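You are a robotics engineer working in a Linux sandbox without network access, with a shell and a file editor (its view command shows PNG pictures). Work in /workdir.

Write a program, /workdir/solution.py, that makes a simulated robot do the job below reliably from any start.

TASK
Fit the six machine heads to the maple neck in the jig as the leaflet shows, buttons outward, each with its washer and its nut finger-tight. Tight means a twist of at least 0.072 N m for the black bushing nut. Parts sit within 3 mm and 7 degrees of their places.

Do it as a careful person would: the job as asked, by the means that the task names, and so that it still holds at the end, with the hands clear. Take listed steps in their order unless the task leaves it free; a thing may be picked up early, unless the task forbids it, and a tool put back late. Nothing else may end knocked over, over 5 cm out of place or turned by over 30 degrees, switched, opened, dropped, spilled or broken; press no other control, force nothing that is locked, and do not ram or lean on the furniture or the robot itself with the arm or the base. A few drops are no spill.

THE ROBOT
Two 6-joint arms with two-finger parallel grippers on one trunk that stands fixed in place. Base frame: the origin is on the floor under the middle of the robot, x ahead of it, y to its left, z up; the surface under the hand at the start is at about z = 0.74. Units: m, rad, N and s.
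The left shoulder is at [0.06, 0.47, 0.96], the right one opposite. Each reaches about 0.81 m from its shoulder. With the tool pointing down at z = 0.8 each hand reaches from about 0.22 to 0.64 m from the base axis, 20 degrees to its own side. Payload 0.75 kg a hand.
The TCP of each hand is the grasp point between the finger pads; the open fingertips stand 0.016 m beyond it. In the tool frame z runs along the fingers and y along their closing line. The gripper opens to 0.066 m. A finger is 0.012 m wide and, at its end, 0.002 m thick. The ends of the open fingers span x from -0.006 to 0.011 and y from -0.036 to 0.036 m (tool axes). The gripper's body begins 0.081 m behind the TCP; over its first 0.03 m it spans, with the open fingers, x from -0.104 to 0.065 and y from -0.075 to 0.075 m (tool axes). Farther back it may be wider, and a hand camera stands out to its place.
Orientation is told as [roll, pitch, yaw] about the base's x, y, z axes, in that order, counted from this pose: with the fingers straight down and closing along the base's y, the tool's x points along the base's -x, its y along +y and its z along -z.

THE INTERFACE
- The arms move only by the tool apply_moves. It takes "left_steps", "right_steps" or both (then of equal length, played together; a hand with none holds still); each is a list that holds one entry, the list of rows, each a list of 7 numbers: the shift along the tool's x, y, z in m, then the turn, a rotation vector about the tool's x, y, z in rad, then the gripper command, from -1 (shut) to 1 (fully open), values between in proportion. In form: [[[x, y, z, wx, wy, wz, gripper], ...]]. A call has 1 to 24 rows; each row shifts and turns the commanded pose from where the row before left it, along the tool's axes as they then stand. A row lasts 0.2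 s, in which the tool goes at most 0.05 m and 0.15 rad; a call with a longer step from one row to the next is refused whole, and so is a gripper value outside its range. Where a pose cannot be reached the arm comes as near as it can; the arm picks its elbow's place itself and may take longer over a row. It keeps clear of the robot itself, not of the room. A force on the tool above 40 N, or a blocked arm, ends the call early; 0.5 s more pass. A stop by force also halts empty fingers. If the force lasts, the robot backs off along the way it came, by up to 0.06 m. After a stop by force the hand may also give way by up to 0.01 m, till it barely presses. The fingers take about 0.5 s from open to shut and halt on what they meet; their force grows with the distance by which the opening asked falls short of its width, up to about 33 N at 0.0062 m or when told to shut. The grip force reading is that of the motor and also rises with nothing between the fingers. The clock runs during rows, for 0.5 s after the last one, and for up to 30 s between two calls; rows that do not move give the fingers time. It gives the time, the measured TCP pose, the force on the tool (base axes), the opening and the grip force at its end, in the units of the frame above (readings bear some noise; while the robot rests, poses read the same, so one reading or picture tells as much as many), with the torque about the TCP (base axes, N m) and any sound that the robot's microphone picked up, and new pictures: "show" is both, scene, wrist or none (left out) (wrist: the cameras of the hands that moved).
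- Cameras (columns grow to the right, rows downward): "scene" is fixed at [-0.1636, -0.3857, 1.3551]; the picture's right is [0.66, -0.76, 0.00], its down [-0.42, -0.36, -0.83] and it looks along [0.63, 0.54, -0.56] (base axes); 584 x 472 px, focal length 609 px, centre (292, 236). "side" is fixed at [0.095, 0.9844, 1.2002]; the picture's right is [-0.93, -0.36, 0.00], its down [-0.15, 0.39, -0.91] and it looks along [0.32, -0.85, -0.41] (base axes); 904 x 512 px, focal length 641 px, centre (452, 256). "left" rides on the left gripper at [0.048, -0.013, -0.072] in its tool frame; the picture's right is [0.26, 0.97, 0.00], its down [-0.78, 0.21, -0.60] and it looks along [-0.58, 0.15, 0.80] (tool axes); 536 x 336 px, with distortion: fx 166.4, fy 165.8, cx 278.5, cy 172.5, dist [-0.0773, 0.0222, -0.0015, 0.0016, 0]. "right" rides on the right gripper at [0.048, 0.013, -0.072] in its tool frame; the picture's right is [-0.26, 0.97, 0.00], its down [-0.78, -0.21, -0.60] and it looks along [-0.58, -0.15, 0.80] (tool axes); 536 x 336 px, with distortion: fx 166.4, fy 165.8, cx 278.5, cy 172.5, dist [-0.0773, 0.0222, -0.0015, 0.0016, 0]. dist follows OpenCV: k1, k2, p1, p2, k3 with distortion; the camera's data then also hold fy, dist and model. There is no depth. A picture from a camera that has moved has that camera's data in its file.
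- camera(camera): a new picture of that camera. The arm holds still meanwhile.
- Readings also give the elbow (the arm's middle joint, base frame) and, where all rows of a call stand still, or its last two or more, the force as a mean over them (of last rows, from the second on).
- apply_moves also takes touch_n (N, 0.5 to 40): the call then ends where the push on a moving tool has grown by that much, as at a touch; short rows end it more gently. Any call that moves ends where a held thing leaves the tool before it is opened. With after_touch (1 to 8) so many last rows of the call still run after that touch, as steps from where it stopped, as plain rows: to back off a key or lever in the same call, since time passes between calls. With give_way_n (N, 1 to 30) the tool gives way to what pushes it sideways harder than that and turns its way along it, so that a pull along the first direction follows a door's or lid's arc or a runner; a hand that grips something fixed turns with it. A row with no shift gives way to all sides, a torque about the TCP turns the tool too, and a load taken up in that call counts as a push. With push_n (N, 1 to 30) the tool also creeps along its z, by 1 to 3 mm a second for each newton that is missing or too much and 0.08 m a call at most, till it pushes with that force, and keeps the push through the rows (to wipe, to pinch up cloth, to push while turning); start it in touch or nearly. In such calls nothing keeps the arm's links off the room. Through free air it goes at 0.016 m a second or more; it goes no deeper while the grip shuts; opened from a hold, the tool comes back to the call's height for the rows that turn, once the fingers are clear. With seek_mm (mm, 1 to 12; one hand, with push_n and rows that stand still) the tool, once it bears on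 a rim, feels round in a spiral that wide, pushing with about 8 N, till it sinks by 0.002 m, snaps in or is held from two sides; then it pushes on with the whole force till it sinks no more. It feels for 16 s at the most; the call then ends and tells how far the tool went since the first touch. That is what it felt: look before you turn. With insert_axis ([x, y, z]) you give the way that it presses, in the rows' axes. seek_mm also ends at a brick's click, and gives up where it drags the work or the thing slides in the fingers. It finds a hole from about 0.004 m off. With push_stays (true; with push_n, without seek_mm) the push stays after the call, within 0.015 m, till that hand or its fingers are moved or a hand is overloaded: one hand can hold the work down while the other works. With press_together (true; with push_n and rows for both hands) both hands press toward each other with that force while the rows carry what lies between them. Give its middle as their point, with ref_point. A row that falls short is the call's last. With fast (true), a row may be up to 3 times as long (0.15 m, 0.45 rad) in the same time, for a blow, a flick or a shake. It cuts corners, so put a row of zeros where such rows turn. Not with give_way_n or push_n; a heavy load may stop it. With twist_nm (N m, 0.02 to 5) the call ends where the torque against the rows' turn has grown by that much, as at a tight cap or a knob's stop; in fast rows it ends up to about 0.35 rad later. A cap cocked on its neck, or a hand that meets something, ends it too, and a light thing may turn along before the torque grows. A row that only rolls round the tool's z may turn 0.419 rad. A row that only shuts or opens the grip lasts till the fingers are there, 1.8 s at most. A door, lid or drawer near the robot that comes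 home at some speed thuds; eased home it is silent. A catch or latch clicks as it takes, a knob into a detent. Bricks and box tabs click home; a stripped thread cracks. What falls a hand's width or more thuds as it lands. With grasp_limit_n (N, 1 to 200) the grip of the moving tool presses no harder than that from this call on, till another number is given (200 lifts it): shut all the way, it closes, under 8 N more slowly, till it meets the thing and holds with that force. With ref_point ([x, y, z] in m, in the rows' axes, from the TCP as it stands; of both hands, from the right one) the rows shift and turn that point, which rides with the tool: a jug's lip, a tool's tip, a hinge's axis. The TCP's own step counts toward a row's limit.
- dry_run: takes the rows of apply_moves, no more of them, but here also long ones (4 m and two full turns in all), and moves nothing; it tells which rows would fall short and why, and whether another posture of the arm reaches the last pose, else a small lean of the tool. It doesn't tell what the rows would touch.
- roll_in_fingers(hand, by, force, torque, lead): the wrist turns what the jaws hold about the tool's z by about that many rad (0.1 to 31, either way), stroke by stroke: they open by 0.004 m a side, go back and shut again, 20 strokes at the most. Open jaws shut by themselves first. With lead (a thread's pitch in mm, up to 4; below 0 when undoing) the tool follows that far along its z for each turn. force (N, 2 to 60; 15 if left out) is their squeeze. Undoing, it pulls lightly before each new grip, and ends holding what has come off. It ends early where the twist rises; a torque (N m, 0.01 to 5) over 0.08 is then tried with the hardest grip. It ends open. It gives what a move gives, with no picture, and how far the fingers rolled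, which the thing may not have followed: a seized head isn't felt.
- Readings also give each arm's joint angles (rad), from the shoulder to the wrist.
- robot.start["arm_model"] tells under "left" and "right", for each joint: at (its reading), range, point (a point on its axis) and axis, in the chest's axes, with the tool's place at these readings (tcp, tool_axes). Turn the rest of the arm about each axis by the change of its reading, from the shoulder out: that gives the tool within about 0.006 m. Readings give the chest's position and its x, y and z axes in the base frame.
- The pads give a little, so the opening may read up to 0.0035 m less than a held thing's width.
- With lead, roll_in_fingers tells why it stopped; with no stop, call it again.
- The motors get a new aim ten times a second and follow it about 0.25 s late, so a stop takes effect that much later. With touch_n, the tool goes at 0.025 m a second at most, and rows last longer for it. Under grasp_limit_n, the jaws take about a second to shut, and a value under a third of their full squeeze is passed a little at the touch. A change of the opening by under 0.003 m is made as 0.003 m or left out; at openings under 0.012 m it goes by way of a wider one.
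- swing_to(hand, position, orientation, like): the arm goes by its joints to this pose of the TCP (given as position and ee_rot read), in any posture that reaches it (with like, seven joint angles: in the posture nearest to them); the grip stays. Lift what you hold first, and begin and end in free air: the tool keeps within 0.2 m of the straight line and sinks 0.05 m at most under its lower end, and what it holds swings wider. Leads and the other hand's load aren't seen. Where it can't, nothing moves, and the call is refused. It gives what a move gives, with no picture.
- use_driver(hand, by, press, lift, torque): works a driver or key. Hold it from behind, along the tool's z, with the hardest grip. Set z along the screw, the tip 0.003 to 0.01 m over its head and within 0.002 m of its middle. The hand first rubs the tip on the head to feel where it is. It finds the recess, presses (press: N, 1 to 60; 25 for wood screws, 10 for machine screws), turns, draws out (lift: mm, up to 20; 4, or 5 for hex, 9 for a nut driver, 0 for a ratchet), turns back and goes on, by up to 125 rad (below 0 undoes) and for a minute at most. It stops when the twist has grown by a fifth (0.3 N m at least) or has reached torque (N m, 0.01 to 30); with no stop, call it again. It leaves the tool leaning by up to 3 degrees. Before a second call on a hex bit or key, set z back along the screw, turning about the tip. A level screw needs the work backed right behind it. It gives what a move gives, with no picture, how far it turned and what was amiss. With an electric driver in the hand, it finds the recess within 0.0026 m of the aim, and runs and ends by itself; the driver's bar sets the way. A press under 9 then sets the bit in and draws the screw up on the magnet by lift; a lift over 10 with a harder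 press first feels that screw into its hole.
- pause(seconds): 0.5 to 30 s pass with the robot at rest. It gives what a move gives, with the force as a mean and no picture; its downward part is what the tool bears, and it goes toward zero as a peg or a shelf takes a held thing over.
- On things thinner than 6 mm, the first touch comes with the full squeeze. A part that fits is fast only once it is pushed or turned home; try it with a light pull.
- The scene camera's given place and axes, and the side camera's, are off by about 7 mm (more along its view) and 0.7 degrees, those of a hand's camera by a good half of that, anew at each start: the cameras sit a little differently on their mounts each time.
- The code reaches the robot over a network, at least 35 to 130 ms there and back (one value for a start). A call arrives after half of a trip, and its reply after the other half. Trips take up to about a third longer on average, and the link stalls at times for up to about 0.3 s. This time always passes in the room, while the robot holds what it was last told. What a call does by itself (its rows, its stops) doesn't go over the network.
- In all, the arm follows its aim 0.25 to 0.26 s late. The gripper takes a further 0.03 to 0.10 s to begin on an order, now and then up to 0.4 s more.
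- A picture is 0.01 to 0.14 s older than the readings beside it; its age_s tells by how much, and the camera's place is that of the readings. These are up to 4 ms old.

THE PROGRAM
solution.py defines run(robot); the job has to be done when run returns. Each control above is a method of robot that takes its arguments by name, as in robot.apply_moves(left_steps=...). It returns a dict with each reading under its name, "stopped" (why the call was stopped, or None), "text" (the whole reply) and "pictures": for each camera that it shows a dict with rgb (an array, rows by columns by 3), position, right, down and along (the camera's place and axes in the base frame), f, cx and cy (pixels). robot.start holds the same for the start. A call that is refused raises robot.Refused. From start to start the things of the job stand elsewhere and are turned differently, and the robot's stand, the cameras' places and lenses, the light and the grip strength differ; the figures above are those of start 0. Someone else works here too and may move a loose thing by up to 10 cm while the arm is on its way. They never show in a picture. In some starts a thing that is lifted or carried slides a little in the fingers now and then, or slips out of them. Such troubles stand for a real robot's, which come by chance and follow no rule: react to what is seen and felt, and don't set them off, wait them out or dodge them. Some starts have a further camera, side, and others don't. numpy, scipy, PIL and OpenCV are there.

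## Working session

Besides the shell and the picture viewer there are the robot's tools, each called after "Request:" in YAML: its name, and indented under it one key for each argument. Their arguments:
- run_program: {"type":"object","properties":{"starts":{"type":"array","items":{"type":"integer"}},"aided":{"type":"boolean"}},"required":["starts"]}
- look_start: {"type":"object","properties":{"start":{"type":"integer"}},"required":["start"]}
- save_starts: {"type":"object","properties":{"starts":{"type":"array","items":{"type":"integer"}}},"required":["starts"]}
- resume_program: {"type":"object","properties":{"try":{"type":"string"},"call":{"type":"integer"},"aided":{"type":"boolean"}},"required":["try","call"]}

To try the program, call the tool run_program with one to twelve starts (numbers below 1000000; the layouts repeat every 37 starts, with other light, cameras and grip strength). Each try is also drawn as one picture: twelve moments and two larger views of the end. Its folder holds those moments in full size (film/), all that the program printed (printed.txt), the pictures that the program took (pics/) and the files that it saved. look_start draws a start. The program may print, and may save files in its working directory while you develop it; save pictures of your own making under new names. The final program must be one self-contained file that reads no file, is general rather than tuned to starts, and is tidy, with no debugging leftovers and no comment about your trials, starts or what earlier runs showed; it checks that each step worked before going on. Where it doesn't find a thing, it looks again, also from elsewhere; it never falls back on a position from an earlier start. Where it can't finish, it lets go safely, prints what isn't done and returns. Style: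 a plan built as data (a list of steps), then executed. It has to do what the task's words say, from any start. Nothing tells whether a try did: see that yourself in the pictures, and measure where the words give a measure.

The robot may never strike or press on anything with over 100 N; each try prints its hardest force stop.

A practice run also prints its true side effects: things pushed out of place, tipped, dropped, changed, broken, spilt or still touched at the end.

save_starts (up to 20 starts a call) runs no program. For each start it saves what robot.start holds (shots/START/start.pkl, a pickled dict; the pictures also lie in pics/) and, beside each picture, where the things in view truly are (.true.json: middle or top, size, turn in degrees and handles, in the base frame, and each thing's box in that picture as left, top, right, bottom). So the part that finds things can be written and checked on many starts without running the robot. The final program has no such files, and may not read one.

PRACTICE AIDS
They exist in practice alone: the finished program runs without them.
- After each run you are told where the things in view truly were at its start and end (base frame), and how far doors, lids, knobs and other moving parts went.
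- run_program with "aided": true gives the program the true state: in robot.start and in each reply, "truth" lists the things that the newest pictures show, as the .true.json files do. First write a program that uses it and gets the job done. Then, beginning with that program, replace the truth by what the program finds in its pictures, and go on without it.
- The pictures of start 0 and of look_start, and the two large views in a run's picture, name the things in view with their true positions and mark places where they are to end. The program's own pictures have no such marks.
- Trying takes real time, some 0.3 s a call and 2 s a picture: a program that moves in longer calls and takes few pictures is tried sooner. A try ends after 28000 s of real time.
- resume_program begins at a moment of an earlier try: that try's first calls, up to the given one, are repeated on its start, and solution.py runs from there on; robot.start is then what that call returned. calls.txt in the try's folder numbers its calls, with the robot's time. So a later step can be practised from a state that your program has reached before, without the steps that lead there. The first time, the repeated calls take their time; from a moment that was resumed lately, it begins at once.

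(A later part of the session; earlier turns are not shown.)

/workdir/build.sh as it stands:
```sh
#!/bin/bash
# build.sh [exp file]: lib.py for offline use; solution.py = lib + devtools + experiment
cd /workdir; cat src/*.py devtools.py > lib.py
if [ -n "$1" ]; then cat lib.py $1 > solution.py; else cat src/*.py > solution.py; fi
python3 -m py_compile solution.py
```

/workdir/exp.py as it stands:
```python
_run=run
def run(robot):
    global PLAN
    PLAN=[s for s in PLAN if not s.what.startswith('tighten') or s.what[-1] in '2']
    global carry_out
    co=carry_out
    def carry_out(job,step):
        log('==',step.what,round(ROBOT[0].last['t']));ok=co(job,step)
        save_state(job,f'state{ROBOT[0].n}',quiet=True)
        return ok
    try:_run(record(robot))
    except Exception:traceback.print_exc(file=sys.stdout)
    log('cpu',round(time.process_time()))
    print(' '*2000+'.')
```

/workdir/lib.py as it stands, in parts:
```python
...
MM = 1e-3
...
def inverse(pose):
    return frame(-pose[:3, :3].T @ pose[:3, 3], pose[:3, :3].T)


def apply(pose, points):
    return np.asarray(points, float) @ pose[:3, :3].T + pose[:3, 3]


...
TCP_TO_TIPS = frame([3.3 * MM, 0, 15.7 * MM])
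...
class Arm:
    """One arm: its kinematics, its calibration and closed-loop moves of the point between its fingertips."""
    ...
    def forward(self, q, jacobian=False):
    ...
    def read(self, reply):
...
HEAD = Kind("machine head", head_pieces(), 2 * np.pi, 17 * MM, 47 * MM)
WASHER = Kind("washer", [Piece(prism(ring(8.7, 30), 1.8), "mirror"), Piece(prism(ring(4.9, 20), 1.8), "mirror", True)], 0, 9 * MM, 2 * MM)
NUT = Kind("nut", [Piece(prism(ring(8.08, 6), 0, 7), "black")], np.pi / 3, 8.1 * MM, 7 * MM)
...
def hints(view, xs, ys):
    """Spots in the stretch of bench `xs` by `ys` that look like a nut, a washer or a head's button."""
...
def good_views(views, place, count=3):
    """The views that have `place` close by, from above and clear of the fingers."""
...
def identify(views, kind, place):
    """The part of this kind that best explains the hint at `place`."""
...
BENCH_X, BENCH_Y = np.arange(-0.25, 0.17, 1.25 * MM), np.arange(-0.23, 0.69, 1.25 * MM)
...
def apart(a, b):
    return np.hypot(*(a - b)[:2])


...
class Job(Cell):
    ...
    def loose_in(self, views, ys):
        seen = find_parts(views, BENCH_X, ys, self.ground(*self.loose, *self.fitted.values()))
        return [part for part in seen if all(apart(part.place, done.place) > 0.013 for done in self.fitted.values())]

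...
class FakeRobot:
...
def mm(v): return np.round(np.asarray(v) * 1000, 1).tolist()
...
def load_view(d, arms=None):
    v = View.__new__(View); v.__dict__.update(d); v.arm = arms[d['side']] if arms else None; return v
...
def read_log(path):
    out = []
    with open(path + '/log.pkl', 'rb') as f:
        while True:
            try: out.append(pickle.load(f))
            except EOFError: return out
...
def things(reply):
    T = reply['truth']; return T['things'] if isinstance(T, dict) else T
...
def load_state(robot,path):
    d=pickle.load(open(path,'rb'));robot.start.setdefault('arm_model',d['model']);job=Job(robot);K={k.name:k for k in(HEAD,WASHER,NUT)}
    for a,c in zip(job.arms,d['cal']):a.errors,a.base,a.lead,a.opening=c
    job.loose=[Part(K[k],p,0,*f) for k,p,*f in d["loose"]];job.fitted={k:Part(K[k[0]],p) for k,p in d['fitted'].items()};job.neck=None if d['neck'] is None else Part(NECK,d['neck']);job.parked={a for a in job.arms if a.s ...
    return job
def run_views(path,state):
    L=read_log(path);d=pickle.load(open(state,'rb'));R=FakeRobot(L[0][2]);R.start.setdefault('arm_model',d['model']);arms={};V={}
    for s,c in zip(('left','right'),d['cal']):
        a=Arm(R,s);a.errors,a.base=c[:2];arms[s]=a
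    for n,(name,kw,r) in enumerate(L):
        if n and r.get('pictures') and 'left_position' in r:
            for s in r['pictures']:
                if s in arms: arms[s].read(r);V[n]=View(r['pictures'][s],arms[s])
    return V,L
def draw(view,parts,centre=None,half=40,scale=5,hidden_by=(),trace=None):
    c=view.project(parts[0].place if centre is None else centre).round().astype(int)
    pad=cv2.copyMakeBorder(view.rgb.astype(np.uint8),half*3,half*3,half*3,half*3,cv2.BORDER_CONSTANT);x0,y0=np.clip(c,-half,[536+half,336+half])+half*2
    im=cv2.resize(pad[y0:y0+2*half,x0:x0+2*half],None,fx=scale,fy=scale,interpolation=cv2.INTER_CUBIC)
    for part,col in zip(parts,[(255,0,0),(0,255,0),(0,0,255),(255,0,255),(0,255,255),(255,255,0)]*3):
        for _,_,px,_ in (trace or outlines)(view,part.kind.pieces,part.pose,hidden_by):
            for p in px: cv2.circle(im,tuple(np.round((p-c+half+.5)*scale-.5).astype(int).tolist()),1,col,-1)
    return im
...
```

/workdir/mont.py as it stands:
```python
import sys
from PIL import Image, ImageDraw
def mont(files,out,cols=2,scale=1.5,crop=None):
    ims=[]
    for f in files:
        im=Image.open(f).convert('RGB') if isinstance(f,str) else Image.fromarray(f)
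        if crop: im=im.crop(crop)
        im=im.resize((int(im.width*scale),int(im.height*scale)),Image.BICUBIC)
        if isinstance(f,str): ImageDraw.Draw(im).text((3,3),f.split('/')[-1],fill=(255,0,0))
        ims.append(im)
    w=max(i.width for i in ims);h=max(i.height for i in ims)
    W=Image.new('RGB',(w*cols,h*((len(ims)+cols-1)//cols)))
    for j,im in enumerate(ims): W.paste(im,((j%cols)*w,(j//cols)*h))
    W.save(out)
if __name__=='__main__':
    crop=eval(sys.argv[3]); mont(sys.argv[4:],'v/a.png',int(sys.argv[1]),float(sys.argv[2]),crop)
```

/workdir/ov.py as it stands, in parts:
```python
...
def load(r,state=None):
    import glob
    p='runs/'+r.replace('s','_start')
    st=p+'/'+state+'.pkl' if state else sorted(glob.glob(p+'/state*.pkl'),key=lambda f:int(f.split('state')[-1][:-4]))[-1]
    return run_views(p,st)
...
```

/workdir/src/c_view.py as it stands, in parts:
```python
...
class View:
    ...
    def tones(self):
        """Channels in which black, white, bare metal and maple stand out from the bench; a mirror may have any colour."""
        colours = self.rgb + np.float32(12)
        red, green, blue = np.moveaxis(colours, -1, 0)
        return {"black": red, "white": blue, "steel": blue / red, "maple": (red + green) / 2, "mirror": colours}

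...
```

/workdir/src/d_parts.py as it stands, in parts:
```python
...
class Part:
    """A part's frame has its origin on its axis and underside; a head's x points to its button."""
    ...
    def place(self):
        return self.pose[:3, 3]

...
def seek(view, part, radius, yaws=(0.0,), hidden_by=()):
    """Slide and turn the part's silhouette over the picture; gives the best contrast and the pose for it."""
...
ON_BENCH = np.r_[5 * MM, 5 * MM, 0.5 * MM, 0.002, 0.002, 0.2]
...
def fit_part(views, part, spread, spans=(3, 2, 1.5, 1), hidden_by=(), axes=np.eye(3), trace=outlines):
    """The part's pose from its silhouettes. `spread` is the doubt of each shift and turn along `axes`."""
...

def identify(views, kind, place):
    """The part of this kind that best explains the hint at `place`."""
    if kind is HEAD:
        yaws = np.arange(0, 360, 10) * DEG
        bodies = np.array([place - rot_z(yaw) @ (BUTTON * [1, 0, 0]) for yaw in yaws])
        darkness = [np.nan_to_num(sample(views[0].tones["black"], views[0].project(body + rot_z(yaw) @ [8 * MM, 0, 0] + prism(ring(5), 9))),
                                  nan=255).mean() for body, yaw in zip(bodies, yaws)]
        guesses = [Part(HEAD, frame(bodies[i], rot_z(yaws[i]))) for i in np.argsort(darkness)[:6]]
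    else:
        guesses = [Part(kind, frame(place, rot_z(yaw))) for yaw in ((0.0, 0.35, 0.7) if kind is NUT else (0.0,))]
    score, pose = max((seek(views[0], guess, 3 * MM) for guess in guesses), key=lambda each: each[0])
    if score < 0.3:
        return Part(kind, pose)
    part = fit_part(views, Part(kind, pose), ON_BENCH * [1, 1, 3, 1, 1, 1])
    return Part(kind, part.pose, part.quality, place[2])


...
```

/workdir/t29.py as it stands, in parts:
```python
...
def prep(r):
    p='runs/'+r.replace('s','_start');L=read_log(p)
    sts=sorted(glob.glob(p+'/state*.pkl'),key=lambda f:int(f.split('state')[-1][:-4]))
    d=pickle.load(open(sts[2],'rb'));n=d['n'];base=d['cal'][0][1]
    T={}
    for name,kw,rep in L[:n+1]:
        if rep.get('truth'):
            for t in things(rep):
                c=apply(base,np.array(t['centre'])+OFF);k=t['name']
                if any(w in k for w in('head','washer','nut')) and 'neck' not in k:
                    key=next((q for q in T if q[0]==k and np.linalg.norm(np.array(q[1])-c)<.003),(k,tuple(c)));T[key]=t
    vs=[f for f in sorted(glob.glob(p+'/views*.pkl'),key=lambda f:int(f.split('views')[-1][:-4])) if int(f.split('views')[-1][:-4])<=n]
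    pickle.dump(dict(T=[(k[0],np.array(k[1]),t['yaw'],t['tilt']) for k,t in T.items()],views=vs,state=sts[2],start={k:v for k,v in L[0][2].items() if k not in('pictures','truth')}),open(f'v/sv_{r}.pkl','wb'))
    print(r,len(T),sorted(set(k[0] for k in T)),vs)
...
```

```bash
cd /workdir && cat > t30.py <<'E'
from lib import *
from mont import mont
import lib
def setup(r,i):
    S=pickle.load(open(f'v/sv_{r}.pkl','rb'));R=FakeRobot(S['start']);job=load_state(R,S['state']);job.loose=[]
    arms={a.side:a for a in job.arms}
    views=[load_view(d,arms) for d in pickle.load(open(S['views'][i],'rb'))]
    return S,job,views
RS='026s1 026s2 026s6 026s7 026s9 026s10 026s12 026s17 026s20 026s25 026s32 026s36'.split()
def one(r):
    S=pickle.load(open(f'v/sv_{r}.pkl','rb'));res=[];ims=[];out=[]
    for i in range(len(S['views'])):
        S,job,views=setup(r,i);t0=time.time();res.append((job.loose_in(views,BENCH_Y),views,time.time()-t0))
    T=[(next(k for k in(HEAD,WASHER,NUT) if k.name.split()[-1] in n),c,y,t) for n,c,y,t in S['T']]
    def near(k,c,p):return p.kind is k and apart((apply(p.pose,[.012,0,0]) if k is HEAD else p.place),c)<(.014 if k is HEAD else .008)
    for parts,_,_ in res:
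        for p in parts:
            if p.kind is NUT and not any(near(k,c,p) for k,c,_,_ in T):T.append((NUT,p.place,None,0))
    for i,(parts,views,dt) in enumerate(res):
        missed=[t for t in T if not any(near(t[0],t[1],p) for p in parts)];false=[p for p in parts if not any(near(k,c,p) for k,c,_,_ in T)]
        out.append(f"{r} {i} n={len(views)} {dt:.0f}s nuts={sum(t[0] is NUT for t in T)} minq={min(p.quality for p in parts):.2f} missed={[(k.name[-4:],mm(c),t) for k,c,y,t in missed]} false={[(p.kind.name[-4:],mm(p.place),round(p.quality,2)) for p in false]}")
        for k,c,y,t in missed:
            gv=good_views(views,c*[1,1,0])
            H=[round(float(s),2) for v in views for s,kk,sp in hints(v,BENCH_X,BENCH_Y[np.abs(BENCH_Y-c[1])<.08]) if kk is k and apart(sp,c)<(.03 if k is HEAD else .01)]
            p=identify(gv,k,c*[1,1,0]) if gv and k is not HEAD else None
            out.append(f"    {k.name} views={len(gv)} hints={H} q={p and round(p.quality,2)}")
            if i==0 or 1:
                for v in (gv+gv+gv)[:3] if gv else []:
                    im=draw(v,[p] if p else [],centre=c,half=24,scale=4);cv2.putText(im,f'{r} {i} {k.name[-4:]}',(3,14),0,.45,(255,0,0),1);ims.append(im)
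    return out,ims
if __name__=='__main__':
    from multiprocessing import Pool
    ims=[]
    with Pool(2) as P:
        for out,im in P.imap(one,sys.argv[1:] or RS):print('\n'.join(out));ims+=im
    if ims:mont(ims[:63],'v/a.png',9,.9)
E
time python3 t30.py
```

```text
026s1 0 n=25 8s nuts=6 minq=0.67 missed=[('nut', [-125.0, 181.4, 2.5], 0)] false=[]
    nut views=3 hints=[0.46] q=0.0
026s1 1 n=34 12s nuts=6 minq=0.82 missed=[('nut', [-125.0, 181.4, 2.5], 0)] false=[]
    nut views=3 hints=[0.46, 0.27, 0.34] q=0.0
026s1 2 n=43 14s nuts=6 minq=0.75 missed=[] false=[]
026s2 0 n=25 8s nuts=6 minq=0.81 missed=[] false=[]
026s6 0 n=25 9s nuts=6 minq=0.73 missed=[('sher', [-165.5, 189.8, 6.2], 42)] false=[]
    washer views=3 hints=[0.16] q=0.33
026s6 1 n=34 12s nuts=6 minq=0.67 missed=[('head', [-96.3, 520.7, 23.2], 0), ('sher', [-165.5, 189.8, 6.2], 42), ('nut', [-207.0, -42.8, -0.1], 0)] false=[('head', [-47.9, 493.7, 0.4], np.float64(0.67))]
    machine head views=3 hints=[0.2, 0.38, 0.4, 0.42, 0.43] q=None
    washer views=3 hints=[0.16, 0.1] q=0.52
    nut views=3 hints=[0.56, 0.46, 0.27, 0.43, 0.34] q=0.6
026s6 2 n=43 15s nuts=6 minq=0.84 missed=[('head', [-96.3, 520.7, 23.2], 0), ('sher', [-165.5, 189.8, 6.2], 42), ('nut', [-207.0, -42.8, -0.1], 0)] false=[]
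    machine head views=3 hints=[0.2, 0.38, 0.4, 0.42, 0.43, 0.18, 0.45, 0.36] q=None
    washer views=3 hints=[0.16, 0.1] q=0.51
    nut views=3 hints=[0.56, 0.46, 0.27, 0.43, 0.34] q=0.6
026s7 0 n=25 7s nuts=6 minq=0.86 missed=[] false=[]
026s9 0 n=25 8s nuts=6 minq=0.76 missed=[('head', [-180.4, 311.6, 24.0], 0), ('nut', [-129.5, 172.6, 4.0], 0)] false=[]
    machine head views=1 hints=[0.45] q=None
    nut views=3 hints=[0.51, 0.35, 0.24] q=0.59
026s9 1 n=34 12s nuts=6 minq=0.72 missed=[] false=[]
026s10 0 n=25 7s nuts=6 minq=0.71 missed=[] false=[]
026s12 0 n=25 8s nuts=5 minq=0.76 missed=[('head', [-106.5, 391.3, 22.7], 0)] false=[]
    machine head views=2 hints=[0.46, 0.43, 0.37] q=None
026s12 1 n=34 11s nuts=5 minq=0.87 missed=[] false=[]
026s12 2 n=43 15s nuts=5 minq=0.91 missed=[] false=[]
026s17 0 n=25 9s nuts=6 minq=0.62 missed=[] false=[]
026s20 0 n=25 8s nuts=6 minq=0.84 missed=[('sher', [-174.0, -96.3, 4.6], 32)] false=[]
    washer views=3 hints=[] q=0.37
026s20 1 n=34 11s nuts=6 minq=0.84 missed=[('sher', [-174.0, -96.3, 4.6], 32)] false=[]
    washer views=3 hints=[0.06] q=0.46
026s20 2 n=43 15s nuts=6 minq=0.65 missed=[('nut', [-123.9, -134.5, -0.6], 0)] false=[]
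    nut views=3 hints=[0.5, 0.41, 0.47, 0.27, 0.21, 0.3, 0.24] q=0.59
026s25 0 n=25 7s nuts=6 minq=0.68 missed=[('nut', [-118.1, -102.7, 2.5], 0)] false=[]
    nut views=3 hints=[0.39, 0.51, 0.38, 0.41, 0.48, 0.5, 0.49, 0.31, 0.23] q=0.56
026s25 1 n=34 10s nuts=6 minq=0.80 missed=[] false=[]
026s32 0 n=25 8s nuts=6 minq=0.83 missed=[] false=[]
026s36 0 n=25 7s nuts=9 minq=0.83 missed=[('sher', [-99.0, 104.9, 1.3], 0), ('sher', [-109.4, 145.8, 1.3], 0), ('nut', [-82.4, 35.1, 3.3], 0), ('nut', [-85.0, 319.1, 3.3], 0), ('nut', [-198.1, -147.1, -0.1], 0)] false=[('sher', [-108.6, 137.7, 0.5], np.float64(0.98)), ('sher', [-98.9, 96.9, 0.4], np.float64(0.98))]
    washer views=3 hints=[0.15, 0.15, 0.2, 0.14] q=0.24
    washer views=3 hints=[0.14, 0.19, 0.17] q=0.77
    nut views=3 hints=[0.42, 0.44, 0.24, 0.29, 0.4] q=0.0
    nut views=3 hints=[0.45, 0.35] q=0.0
    nut views=0 hints=[] q=None
026s36 1 n=34 9s nuts=9 minq=0.71 missed=[('sher', [-99.0, 104.9, 1.3], 0), ('sher', [-109.4, 145.8, 1.3], 0), ('nut', [-118.6, 57.8, 3.3], 0), ('nut', [-82.4, 35.1, 3.3], 0), ('nut', [-85.0, 319.1, 3.3], 0), ('nut', [-198.1, -147.1, -0.1], 0)] false=[('sher', [-108.8, 137.7, -0.1], np.float64(1.0)), ('sher', [-99.0, 96.9, 0.6], np.float64(0.98))]
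    washer views=3 hints=[0.15, 0.15, 0.2, 0.14, 0.15, 0.14, 0.07] q=0.34
    washer views=3 hints=[0.14, 0.19, 0.17, 0.17, 0.16] q=0.35
    nut views=3 hints=[0.46, 0.43, 0.33, 0.36] q=0.0
    nut views=3 hints=[0.42, 0.44, 0.24, 0.29, 0.4, 0.48, 0.38, 0.4] q=0.0
    nut views=3 hints=[0.45, 0.35, 0.34, 0.25] q=0.0
    nut views=0 hints=[] q=None
026s36 2 n=43 12s nuts=9 minq=0.65 missed=[('sher', [-99.0, 104.9, 1.3], 0), ('sher', [-109.4, 145.8, 1.3], 0), ('nut', [-118.6, 57.8, 3.3], 0), ('nut', [-82.4, 35.1, 3.3], 0), ('nut', [-85.0, 319.1, 3.3], 0)] false=[('sher', [-99.0, 96.7, 0.3], np.float64(1.0)), ('sher', [-108.5, 137.5, -1.4], np.float64(1.0))]
    washer views=3 hints=[0.15, 0.15, 0.2, 0.14, 0.15, 0.14, 0.07, 0.17, 0.16, 0.16] q=0.37
    washer views=3 hints=[0.14, 0.19, 0.17, 0.17, 0.16, 0.1, 0.2, 0.16] q=0.34
    nut views=3 hints=[0.46, 0.43, 0.33, 0.36, 0.54, 0.33, 0.41] q=0.0
    nut views=3 hints=[0.42, 0.44, 0.24, 0.29, 0.4, 0.48, 0.38, 0.4, 0.53, 0.36, 0.49] q=0.0
    nut views=3 hints=[0.45, 0.35, 0.34, 0.25, 0.38, 0.33] q=0.0
real	2m38.038s
user	4m6.063s
sys	0m26.803s
```

View /workdir/v/a.png

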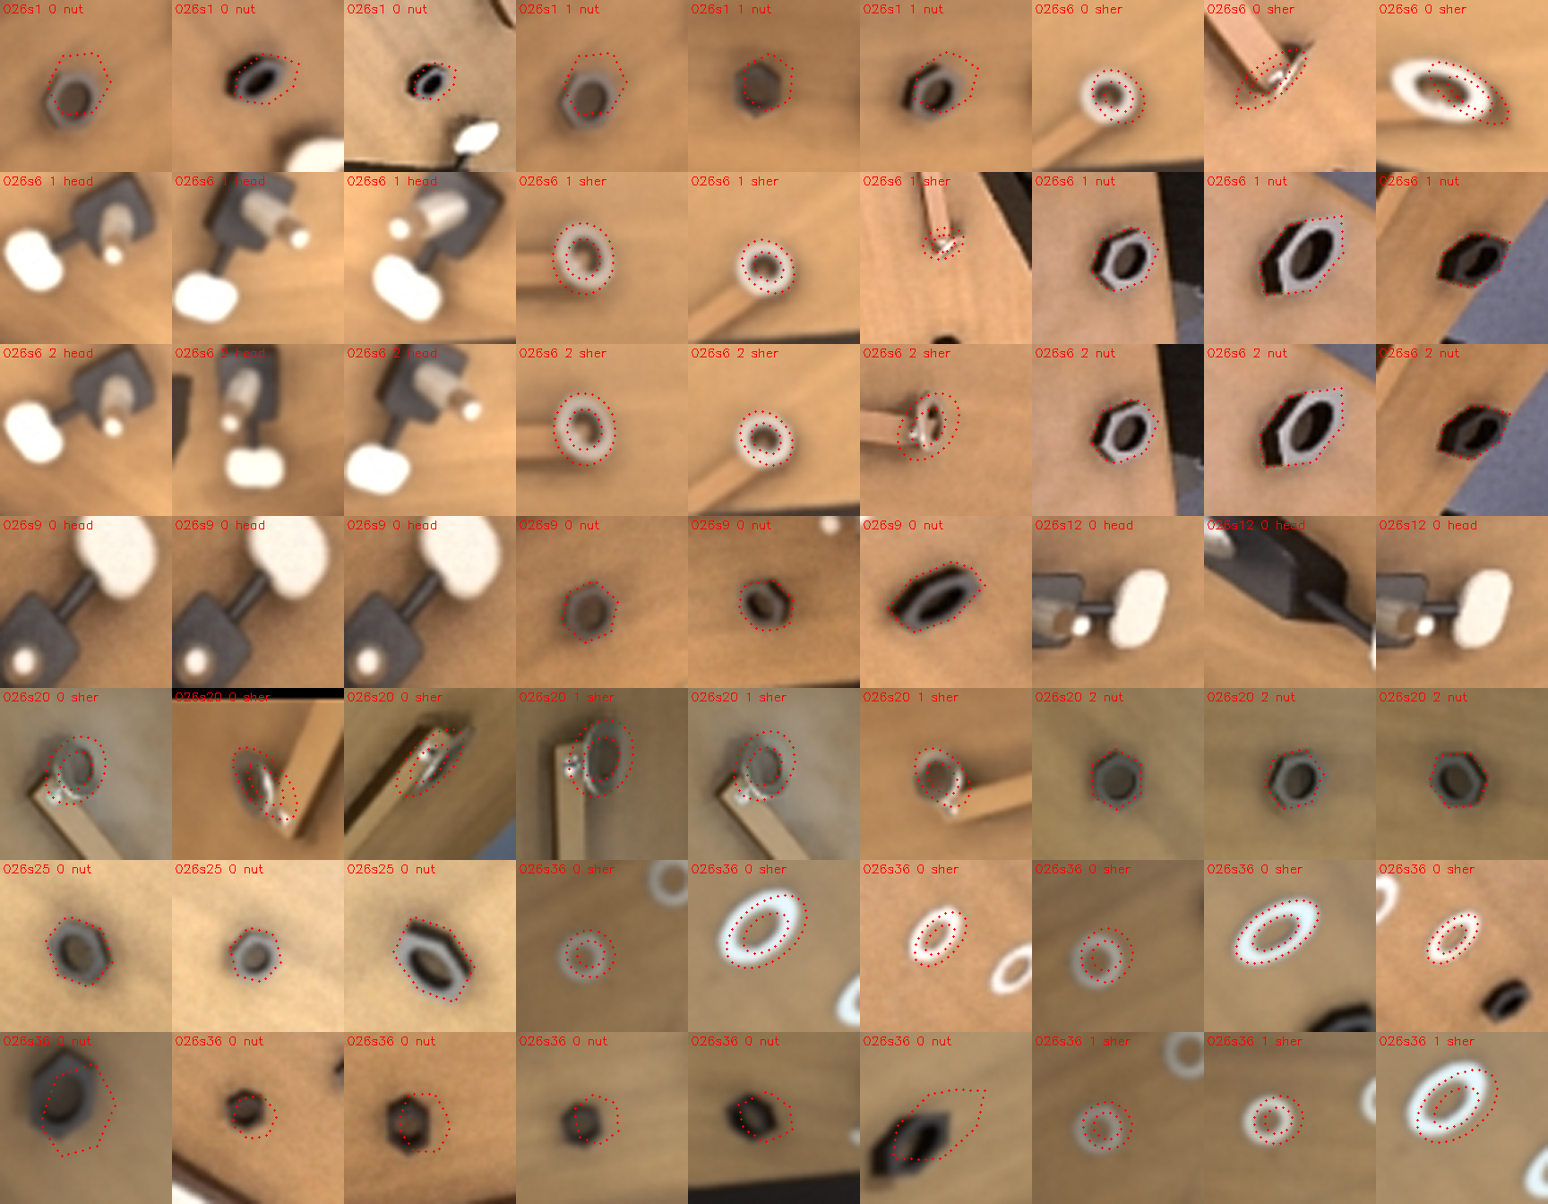

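```bash
cd /workdir && cat > t31.py <<'E'
# when do held things slip?  true part position in the read tool frame, per call while held
from lib import *
OFF=np.array((.0007,.0045,.0003))
for r in sys.argv[1:]:
    L=read_log('runs/'+r.replace('s','_start'));R=FakeRobot(L[0][2]);arms={s:Arm(R,s) for s in('left','right')}
    prev={};start={};tot=0;cnt=0;ev=[]
    for n,(name,kw,rep) in enumerate(L):
        if 'left_position' not in rep or not rep.get('truth'):continue
        for s,a in arms.items():
            a.read(rep);P=a.forward(a.q)@TCP_TO_TIPS
            shut=kw.get(s+'_steps') and kw[s+'_steps'][0][-1][6]<-.99
            if not shut:
                if kw.get(s+'_steps') and s in start: tot+=rep['t']-start[s][0];cnt+=1;start.pop(s);prev.pop(s,None)
                continue
            if s not in start:
                T=things(rep);t=min(T,key=lambda t:np.linalg.norm(np.array(t['centre'])-P[:3,3])-(.03 if 'neck' in t['name'] and a.width>.03 else 0))
                start[s]=(rep['t'],t['name'],P[2,3])
            T=[t for t in things(rep) if t['name']==start[s][1]]
            if not T:continue
            ref=prev[s][0] if s in prev else None
            t=min(T,key=lambda t:np.linalg.norm(np.array(t['centre'])-(P[:3,3] if ref is None else apply(P,ref))))
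            loc=apply(inverse(P),np.array(t['centre']))
            if ref is not None and (abs(a.width-prev[s][2])>.0012 or (np.linalg.norm(loc-ref)>.005 and 'neck' not in t['name'] and np.linalg.norm(P[:3,3]-prev[s][3])<.03)):
                ev.append(f"   n={n} {start[s][1][-6:]} t {prev[s][1]-start[s][0]:.1f}..{rep['t']-start[s][0]:.1f} d={mm(loc-ref)} w {prev[s][2]*1e3:.1f}->{a.width*1e3:.1f} moved {np.linalg.norm(P[:3,3]-prev[s][3])*1e3:.0f} h={1e3*(P[2,3]-start[s][2]):.0f} tilt={t['tilt']} {rep['stopped'] or ''}")
            prev[s]=(loc,rep['t'],a.width,P[:3,3])
    print(r,cnt,'holds',round(tot),'s');print('\n'.join(ev[:14]))
E
python3 t31.py 026s12 026s17 026s25 | cut -c1-220; grep -E "in hand" runs/026_start{12,17,25}/printed.txt | cut -c6-150 | awk '{print}' | head -50
```

```text
026s12 16 holds 285 s
   n=204 e head t 6.6..8.2 d=[2.0, -1.1, -4.8] w 7.6->7.6 moved 9 h=21 tilt=10 
026s17 18 holds 334 s
   n=100 e head t 19.4..21.8 d=[-7.0, -0.3, -5.6] w 7.6->7.9 moved 10 h=17 tilt=15 
   n=257 r neck t 8.0..10.6 d=[20.1, -6.1, 34.1] w 44.3->0.0 moved 52 h=51 tilt=6 stopped in row 6 (left hand): the held thing left the tool; the commanded pose is now the measured one
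   n=350 washer t 2.0..5.6 d=[33.1, -47.1, 64.9] w 15.5->0.0 moved 187 h=73 tilt=0 stopped in row 13 (right hand): the held thing left the tool; the commanded pose is now the measured one
026s25 11 holds 467 s
   n=100 e head t 11.6..12.4 d=[-5.5, 1.6, -9.4] w 7.5->7.8 moved 11 h=21 tilt=12 
026_start12/printed.txt:[76]   in hand [0.8, 0.1, 0.4] [-1.  3. -0.] 0.91 7.6 [22.9, -43.6, 32.2] ([38.0, -37.8, 55.7], -90.0, 0)
026_start12/printed.txt:[95]   in hand [-4.2, -0.0, -0.0] [-0.  0. -0.] 0.61 7.6 [25.6, -39.4, 33.0] ([38.0, -35.8, 55.7], -91.0, 1)
026_start12/printed.txt:[122]   in hand [0.4, 0.0, -0.0] [ 0.  0. -0.] 1.0 7.6 [-126.4, 134.8, 19.8] ([-110.8, 141.4, 43.7], -90.0, 0)
026_start12/printed.txt:[139]   in hand [5.3, 0.2, 4.1] [ 1. -0.  0.] 0.63 7.6 [18.8, -3.4, 29.2] ([37.1, 7.2, 56.7], -89.0, 0)
026_start12/printed.txt:[163]   in hand [0.6, 0.1, -0.1] [ 1.  1. -1.] 0.96 7.6 [20.8, 43.3, 31.7] ([36.1, 50.2, 55.7], -89.0, 1)
026_start12/printed.txt:[186]   in hand [-0.0, 0.0, -0.0] [0. 1. 0.] 1.0 7.6 [-124.5, 134.6, 21.6] ([-128.8, 126.4, 45.7], 164.0, 0)
026_start12/printed.txt:[203]   in hand [-3.5, 0.0, 4.0] [ 0. -1.  2.] 0.26 7.6 [-18.0, -43.8, 27.6] ([-38.0, -36.7, 38.7], 88.0, 24)
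026_start12/printed.txt:[220]   in hand [2.9, 0.1, 2.3] [ 1. -0.  0.] 0.9 7.6 [-26.9, -39.9, 27.5] ([-43.0, -33.7, 49.7], 90.0, 1)
026_start12/printed.txt:[249]   in hand [-0.3, -0.0, 0.1] [ 0. -2. -0.] 0.76 7.5 [-23.5, 2.1, 31.2] ([-38.9, 8.3, 53.7], 90.0, 1)
026_start12/printed.txt:[271]   in hand [-0.6, 0.0, 0.0] [ 0. -3. -0.] 0.74 7.6 [-20.7, 42.0, 34.5] ([-36.9, 48.3, 57.7], 91.0, 0)
026_start17/printed.txt:[50]   in hand [-0.3, 0.0, 0.1] [ 0.  1. -0.] 0.97 7.6 [-105.1, 59.0, 17.2] ([-90.7, 67.2, 39.7], -75.0, 0)
026_start17/printed.txt:[68]   in hand [0.1, -0.1, -0.1] [-1.  1.  0.] 0.86 7.6 [22.2, -46.2, 31.5] ([37.3, -42.9, 54.7], -90.0, 0)
026_start17/printed.txt:[88]   in hand [6.0, 0.0, -0.0] [-0. -1.  0.] 0.29 7.6 [18.5, 1.5, 27.8] ([35.3, 6.1, 38.7], -84.0, 19)
026_start17/printed.txt:[118]   in hand [-0.2, 0.1, -0.2] [-0. -2.  1.] 0.74 7.6 [23.8, 44.2, 32.4] ([38.3, 48.1, 55.7], -90.0, 1)
026_start17/printed.txt:[144]   in hand [0.9, 0.0, 0.1] [ 0.  1. -0.] 0.91 7.6 [-105.8, 61.9, 17.7] ([-121.7, 62.2, 40.7], 106.0, 0)
026_start17/printed.txt:[162]   in hand [0.4, -0.1, -0.2] [-0.  0.  2.] 0.48 7.6 [-20.4, -45.7, 30.7] ([-37.7, -40.9, 55.7], 84.0, 3)
026_start17/printed.txt:[190]   in hand [-0.2, -0.0, -0.0] [ 0. -3. -0.] 0.7 7.6 [-23.4, 0.3, 30.0] ([-39.7, 6.1, 53.7], 90.0, 0)
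026_start17/printed.txt:[215]   in hand [0.8, -0.1, 4.2] [-1. -2. -4.] 0.75 7.6 [-21.8, 39.4, 29.1] ([-38.7, 43.1, 51.7], 98.0, 3)
026_start17/printed.txt:[365]   in hand [-2.1, -0.0, -0.1] [ 0. -3.  0.] 0.81 15.8 [25.1, -42.9, 75.7] ([24.3, -38.9, 76.7], 57.0, 1)
026_start17/printed.txt:[400]   in hand [0.1, 0.0, 0.0] [ 0.  8. -0.] 0.77 15.5 [25.2, -2.7, 74.3] ([25.3, 2.1, 75.7], 103.0, 1)
026_start17/printed.txt:[431]   in hand [-1.1, 0.0, 0.1] [-0.  1.  0.] 1.0 15.5 [27.9, 40.1, 77.5] ([27.3, 45.1, 77.7], 111.0, 1)
026_start17/printed.txt:[459]   in hand [-3.5, 0.0, -0.0] [-0. -1. -0.] 0.98 15.8 [-18.1, -41.5, 77.8] ([-18.7, -36.9, 78.7], 109.0, 2)
026_start17/printed.txt:[492]   in hand [-1.7, 0.1, 0.0] [ 0.  0. -1.] 0.95 15.5 [-19.5, 2.3, 73.3] ([-19.7, 7.1, 73.7], 110.0, 0)
026_start25/printed.txt:[66]   in hand [-0.2, 0.2, -0.2] [ 1. -3.  1.] 0.79 7.8 [20.1, -38.5, 26.7] ([33.9, -40.2, 49.5], -90.0, 1)
026_start25/printed.txt:[76]   in hand [0.1, 0.1, -0.2] [-0. -0.  0.] 0.92 7.8 [-82.8, -57.8, 18.5] ([-72.6, -68.5, 40.5], -130.0, 3)
026_start25/printed.txt:[94]   in hand [2.3, 0.0, 0.0] [-0.  0. -1.] 0.12 7.5 [22.4, -43.6, 30.9] ([36.9, -40.2, 34.5], -75.0, 13)
026_start25/printed.txt:[111]   in hand [1.3, -0.0, 0.1] [-0. -0. -1.] 0.38 7.5 [14.1, -45.8, 15.8] ([28.9, -43.1, 37.5], -79.0, 12)
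026_start25/printed.txt:[144]   in hand [1.6, 0.0, 0.1] [0. 0. 2.] 0.65 7.8 [20.5, 0.7, 33.8] ([36.5, -3.2, 55.5], -91.0, 3)
026_start25/printed.txt:[155]   in hand [1.9, 0.1, 1.9] [ 1.  2. -1.] 0.74 7.8 [22.0, -0.5, 30.0] ([36.5, -3.2, 52.5], -90.0, 5)
026_start25/printed.txt:[174]   in hand [0.3, 0.1, -0.1] [ 1.  1. -0.] 0.82 7.8 [22.1, 42.6, 34.1] ([37.2, 39.8, 57.5], -90.0, 1)
026_start25/printed.txt:[203]   in hand [-0.4, 0.0, 0.1] [ 0. -3. -0.] 0.8 7.5 [-22.0, -45.5, 36.8] ([-40.2, -47.0, 59.5], 91.0, 1)
026_start25/printed.txt:[214]   in hand [-0.8, 0.1, 1.7] [ 1. -2.  3.] 0.69 7.8 [-18.2, -41.5, 31.0] ([-36.1, -41.1, 54.5], 87.0, 2)
026_start25/printed.txt:[236]   in hand [-1.9, 0.1, 0.0] [ 0. -1. -0.] 0.8 7.8 [-21.9, -2.3, 30.3] ([-38.5, -4.0, 52.5], 91.0, 1)
026_start25/printed.txt:[250]   in hand [-0.7, 0.0, -0.1] [-0.  0. -3.] 0.36 7.8 [-20.7, 1.2, 36.8] ([-36.5, -3.0, 59.5], 98.0, 3)
026_start25/printed.txt:[277]   in hand [-1.6, -0.1, 0.0] [-1. -6.  1.] 0.56 7.5 [-19.9, -1.3, 32.0] ([-40.4, 1.0, 50.5], 92.0, 18)
026_start25/printed.txt:[294]   in hand [-1.3, -0.1, 1.8] [-2. -5.  3.] 0.47 7.8 [-18.7, -2.4, 34.0] ([-39.4, 1.0, 55.5], 89.0, 16)
026_start25/printed.txt:[316]   in hand [0.0, 0.1, -0.1] [ 0. -1. -0.] 0.79 7.8 [-21.7, 39.8, 31.3] ([-37.8, 39.0, 53.5], 90.0, 0)
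```

```bash
cd /workdir && cp -r src src_bak3 && python3 - <<'E'
import re
p='src/c_view.py';s=open(p).read()
s=s.replace('''        return {"black": red, "white": blue,''','''        return {"black": red + 2 * np.maximum(0, red - 1.12 * blue), "white": blue,''')
open(p,'w').write(s)
p='src/d_parts.py';s=open(p).read()
s=s.replace('''    score, pose = max((seek(views[0], guess, 3 * MM) for guess in guesses), key=lambda each: each[0])
    if score < 0.3:
        return Part(kind, pose)
    part = fit_part(views, Part(kind, pose), ON_BENCH * [1, 1, 3, 1, 1, 1])
    return Part(kind, part.pose, part.quality, place[2])
''','''    score, pose = max((seek(views[0], guess, 4 * MM) for guess in guesses), key=lambda each: each[0])
    return confirm(views, Part(kind, pose, floor=place[2]), ON_BENCH * [1, 1, 3, 1, 1, 1]) if score > 0.3 else Part(kind, pose)
''')
s=s.replace('''def identify(views, kind, place):''','''def confirm(views, part, spread):
    """Fit the part to all views; its quality is that in the two views that show it best, each allowed its own small error."""
    part = fit_part(views, part, spread)
    qualities = sorted(fit_part([view], part, np.r_[[MM] * 3, [0.02] * 3], (2, 1.5, 1)).quality for view in views)
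    return Part(part.kind, part.pose, np.mean(qualities[-2:]), part.floor)


def identify(views, kind, place):''')
open(p,'w').write(s)
E
./build.sh exp.py; python3 - <<'E'
import re
s=open('/workdir/t30.py').read()
s=s.replace("    def near(k,c,p)","""    d=[min((c-p.place for p in res[-1][0] if p.kind is k),key=np.linalg.norm)*[1,1,0] for k,c,_,_ in T if k is not HEAD];d=np.median(d,0);T=[(k,c-d,y,t) for k,c,y,t in T]
    def near(k,c,p)""").replace("minq={min(p.quality for p in parts):.2f}","minq={[round(float(min(p.quality for p in parts if p.kind is k)),2) for k in(HEAD,WASHER,NUT)]}")
open('/workdir/t30.py','w').write(s)
E
time python3 t30.py
```

```text
026s1 0 n=25 9s nuts=6 minq=[0.77, 1.0, 1.0] missed=[] false=[]
026s1 1 n=34 13s nuts=6 minq=[0.96, 1.0, 1.0] missed=[] false=[]
026s1 2 n=43 18s nuts=6 minq=[0.96, 1.0, 1.0] missed=[] false=[]
026s2 0 n=25 9s nuts=6 minq=[0.92, 1.0, 0.99] missed=[] false=[]
026s6 0 n=25 11s nuts=6 minq=[0.95, 1.0, 0.97] missed=[('sher', [-165.9, 184.3, 6.2], 42)] false=[]
    washer views=3 hints=[0.16] q=0.56
026s6 1 n=34 14s nuts=6 minq=[0.82, 1.0, 0.94] missed=[('head', [-96.7, 515.3, 23.2], 0), ('sher', [-165.9, 184.3, 6.2], 42)] false=[('head', [-47.9, 493.7, 0.4], np.float64(0.82))]
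    machine head views=3 hints=[0.2, 0.38, 0.4, 0.42, 0.43] q=None
    washer views=3 hints=[0.16, 0.1] q=0.63
026s6 2 n=43 18s nuts=6 minq=[0.64, 1.0, 0.94] missed=[('head', [-96.7, 515.3, 23.2], 0), ('sher', [-165.9, 184.3, 6.2], 42)] false=[('head', [-48.2, 493.0, -0.3], np.float64(0.64))]
    machine head views=3 hints=[0.2, 0.38, 0.4, 0.42, 0.43, 0.18, 0.45, 0.36] q=None
    washer views=3 hints=[0.16, 0.1] q=0.62
026s7 0 n=25 8s nuts=6 minq=[0.97, 1.0, 1.0] missed=[] false=[]
026s9 0 n=25 8s nuts=6 minq=[0.93, 0.85, 1.0] missed=[('head', [-179.1, 307.1, 24.0], 0)] false=[]
    machine head views=1 hints=[0.45] q=None
026s9 1 n=34 12s nuts=6 minq=[0.97, 0.98, 1.0] missed=[] false=[]
026s10 0 n=25 9s nuts=6 minq=[0.92, 1.0, 1.0] missed=[] false=[]
026s12 0 n=25 10s nuts=6 minq=[0.96, 0.97, 0.98] missed=[] false=[]
026s12 1 n=34 13s nuts=6 minq=[0.99, 1.0, 0.98] missed=[] false=[]
026s12 2 n=43 17s nuts=6 minq=[0.99, 1.0, 0.98] missed=[] false=[]
026s17 0 n=25 11s nuts=6 minq=[0.94, 0.98, 0.98] missed=[] false=[]
026s20 0 n=25 8s nuts=6 minq=[0.96, 1.0, 1.0] missed=[('sher', [-173.1, -100.1, 4.6], 32)] false=[]
    washer views=3 hints=[] q=0.51
026s20 1 n=34 12s nuts=6 minq=[0.97, 1.0, 1.0] missed=[('sher', [-173.1, -100.1, 4.6], 32)] false=[]
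    washer views=3 hints=[0.06] q=0.44
026s20 2 n=43 15s nuts=6 minq=[0.98, 0.64, 1.0] missed=[] false=[]
026s25 0 n=25 8s nuts=6 minq=[0.94, 0.99, 0.99] missed=[] false=[]
026s25 1 n=34 11s nuts=6 minq=[0.97, 1.0, 1.0] missed=[] false=[]
026s32 0 n=25 8s nuts=6 minq=[0.94, 1.0, 0.99] missed=[] false=[]
026s36 0 n=25 8s nuts=6 minq=[0.93, 1.0, 0.98] missed=[('nut', [-198.2, -147.3, -0.3], 0)] false=[]
    nut views=0 hints=[] q=None
026s36 1 n=34 11s nuts=6 minq=[0.96, 0.98, 0.98] missed=[('nut', [-198.2, -147.3, -0.3], 0)] false=[]
    nut views=0 hints=[] q=None
026s36 2 n=43 15s nuts=6 minq=[0.96, 1.0, 0.98] missed=[] false=[]
real	2m41.681s
user	4m19.971s
sys	0m21.276s
```

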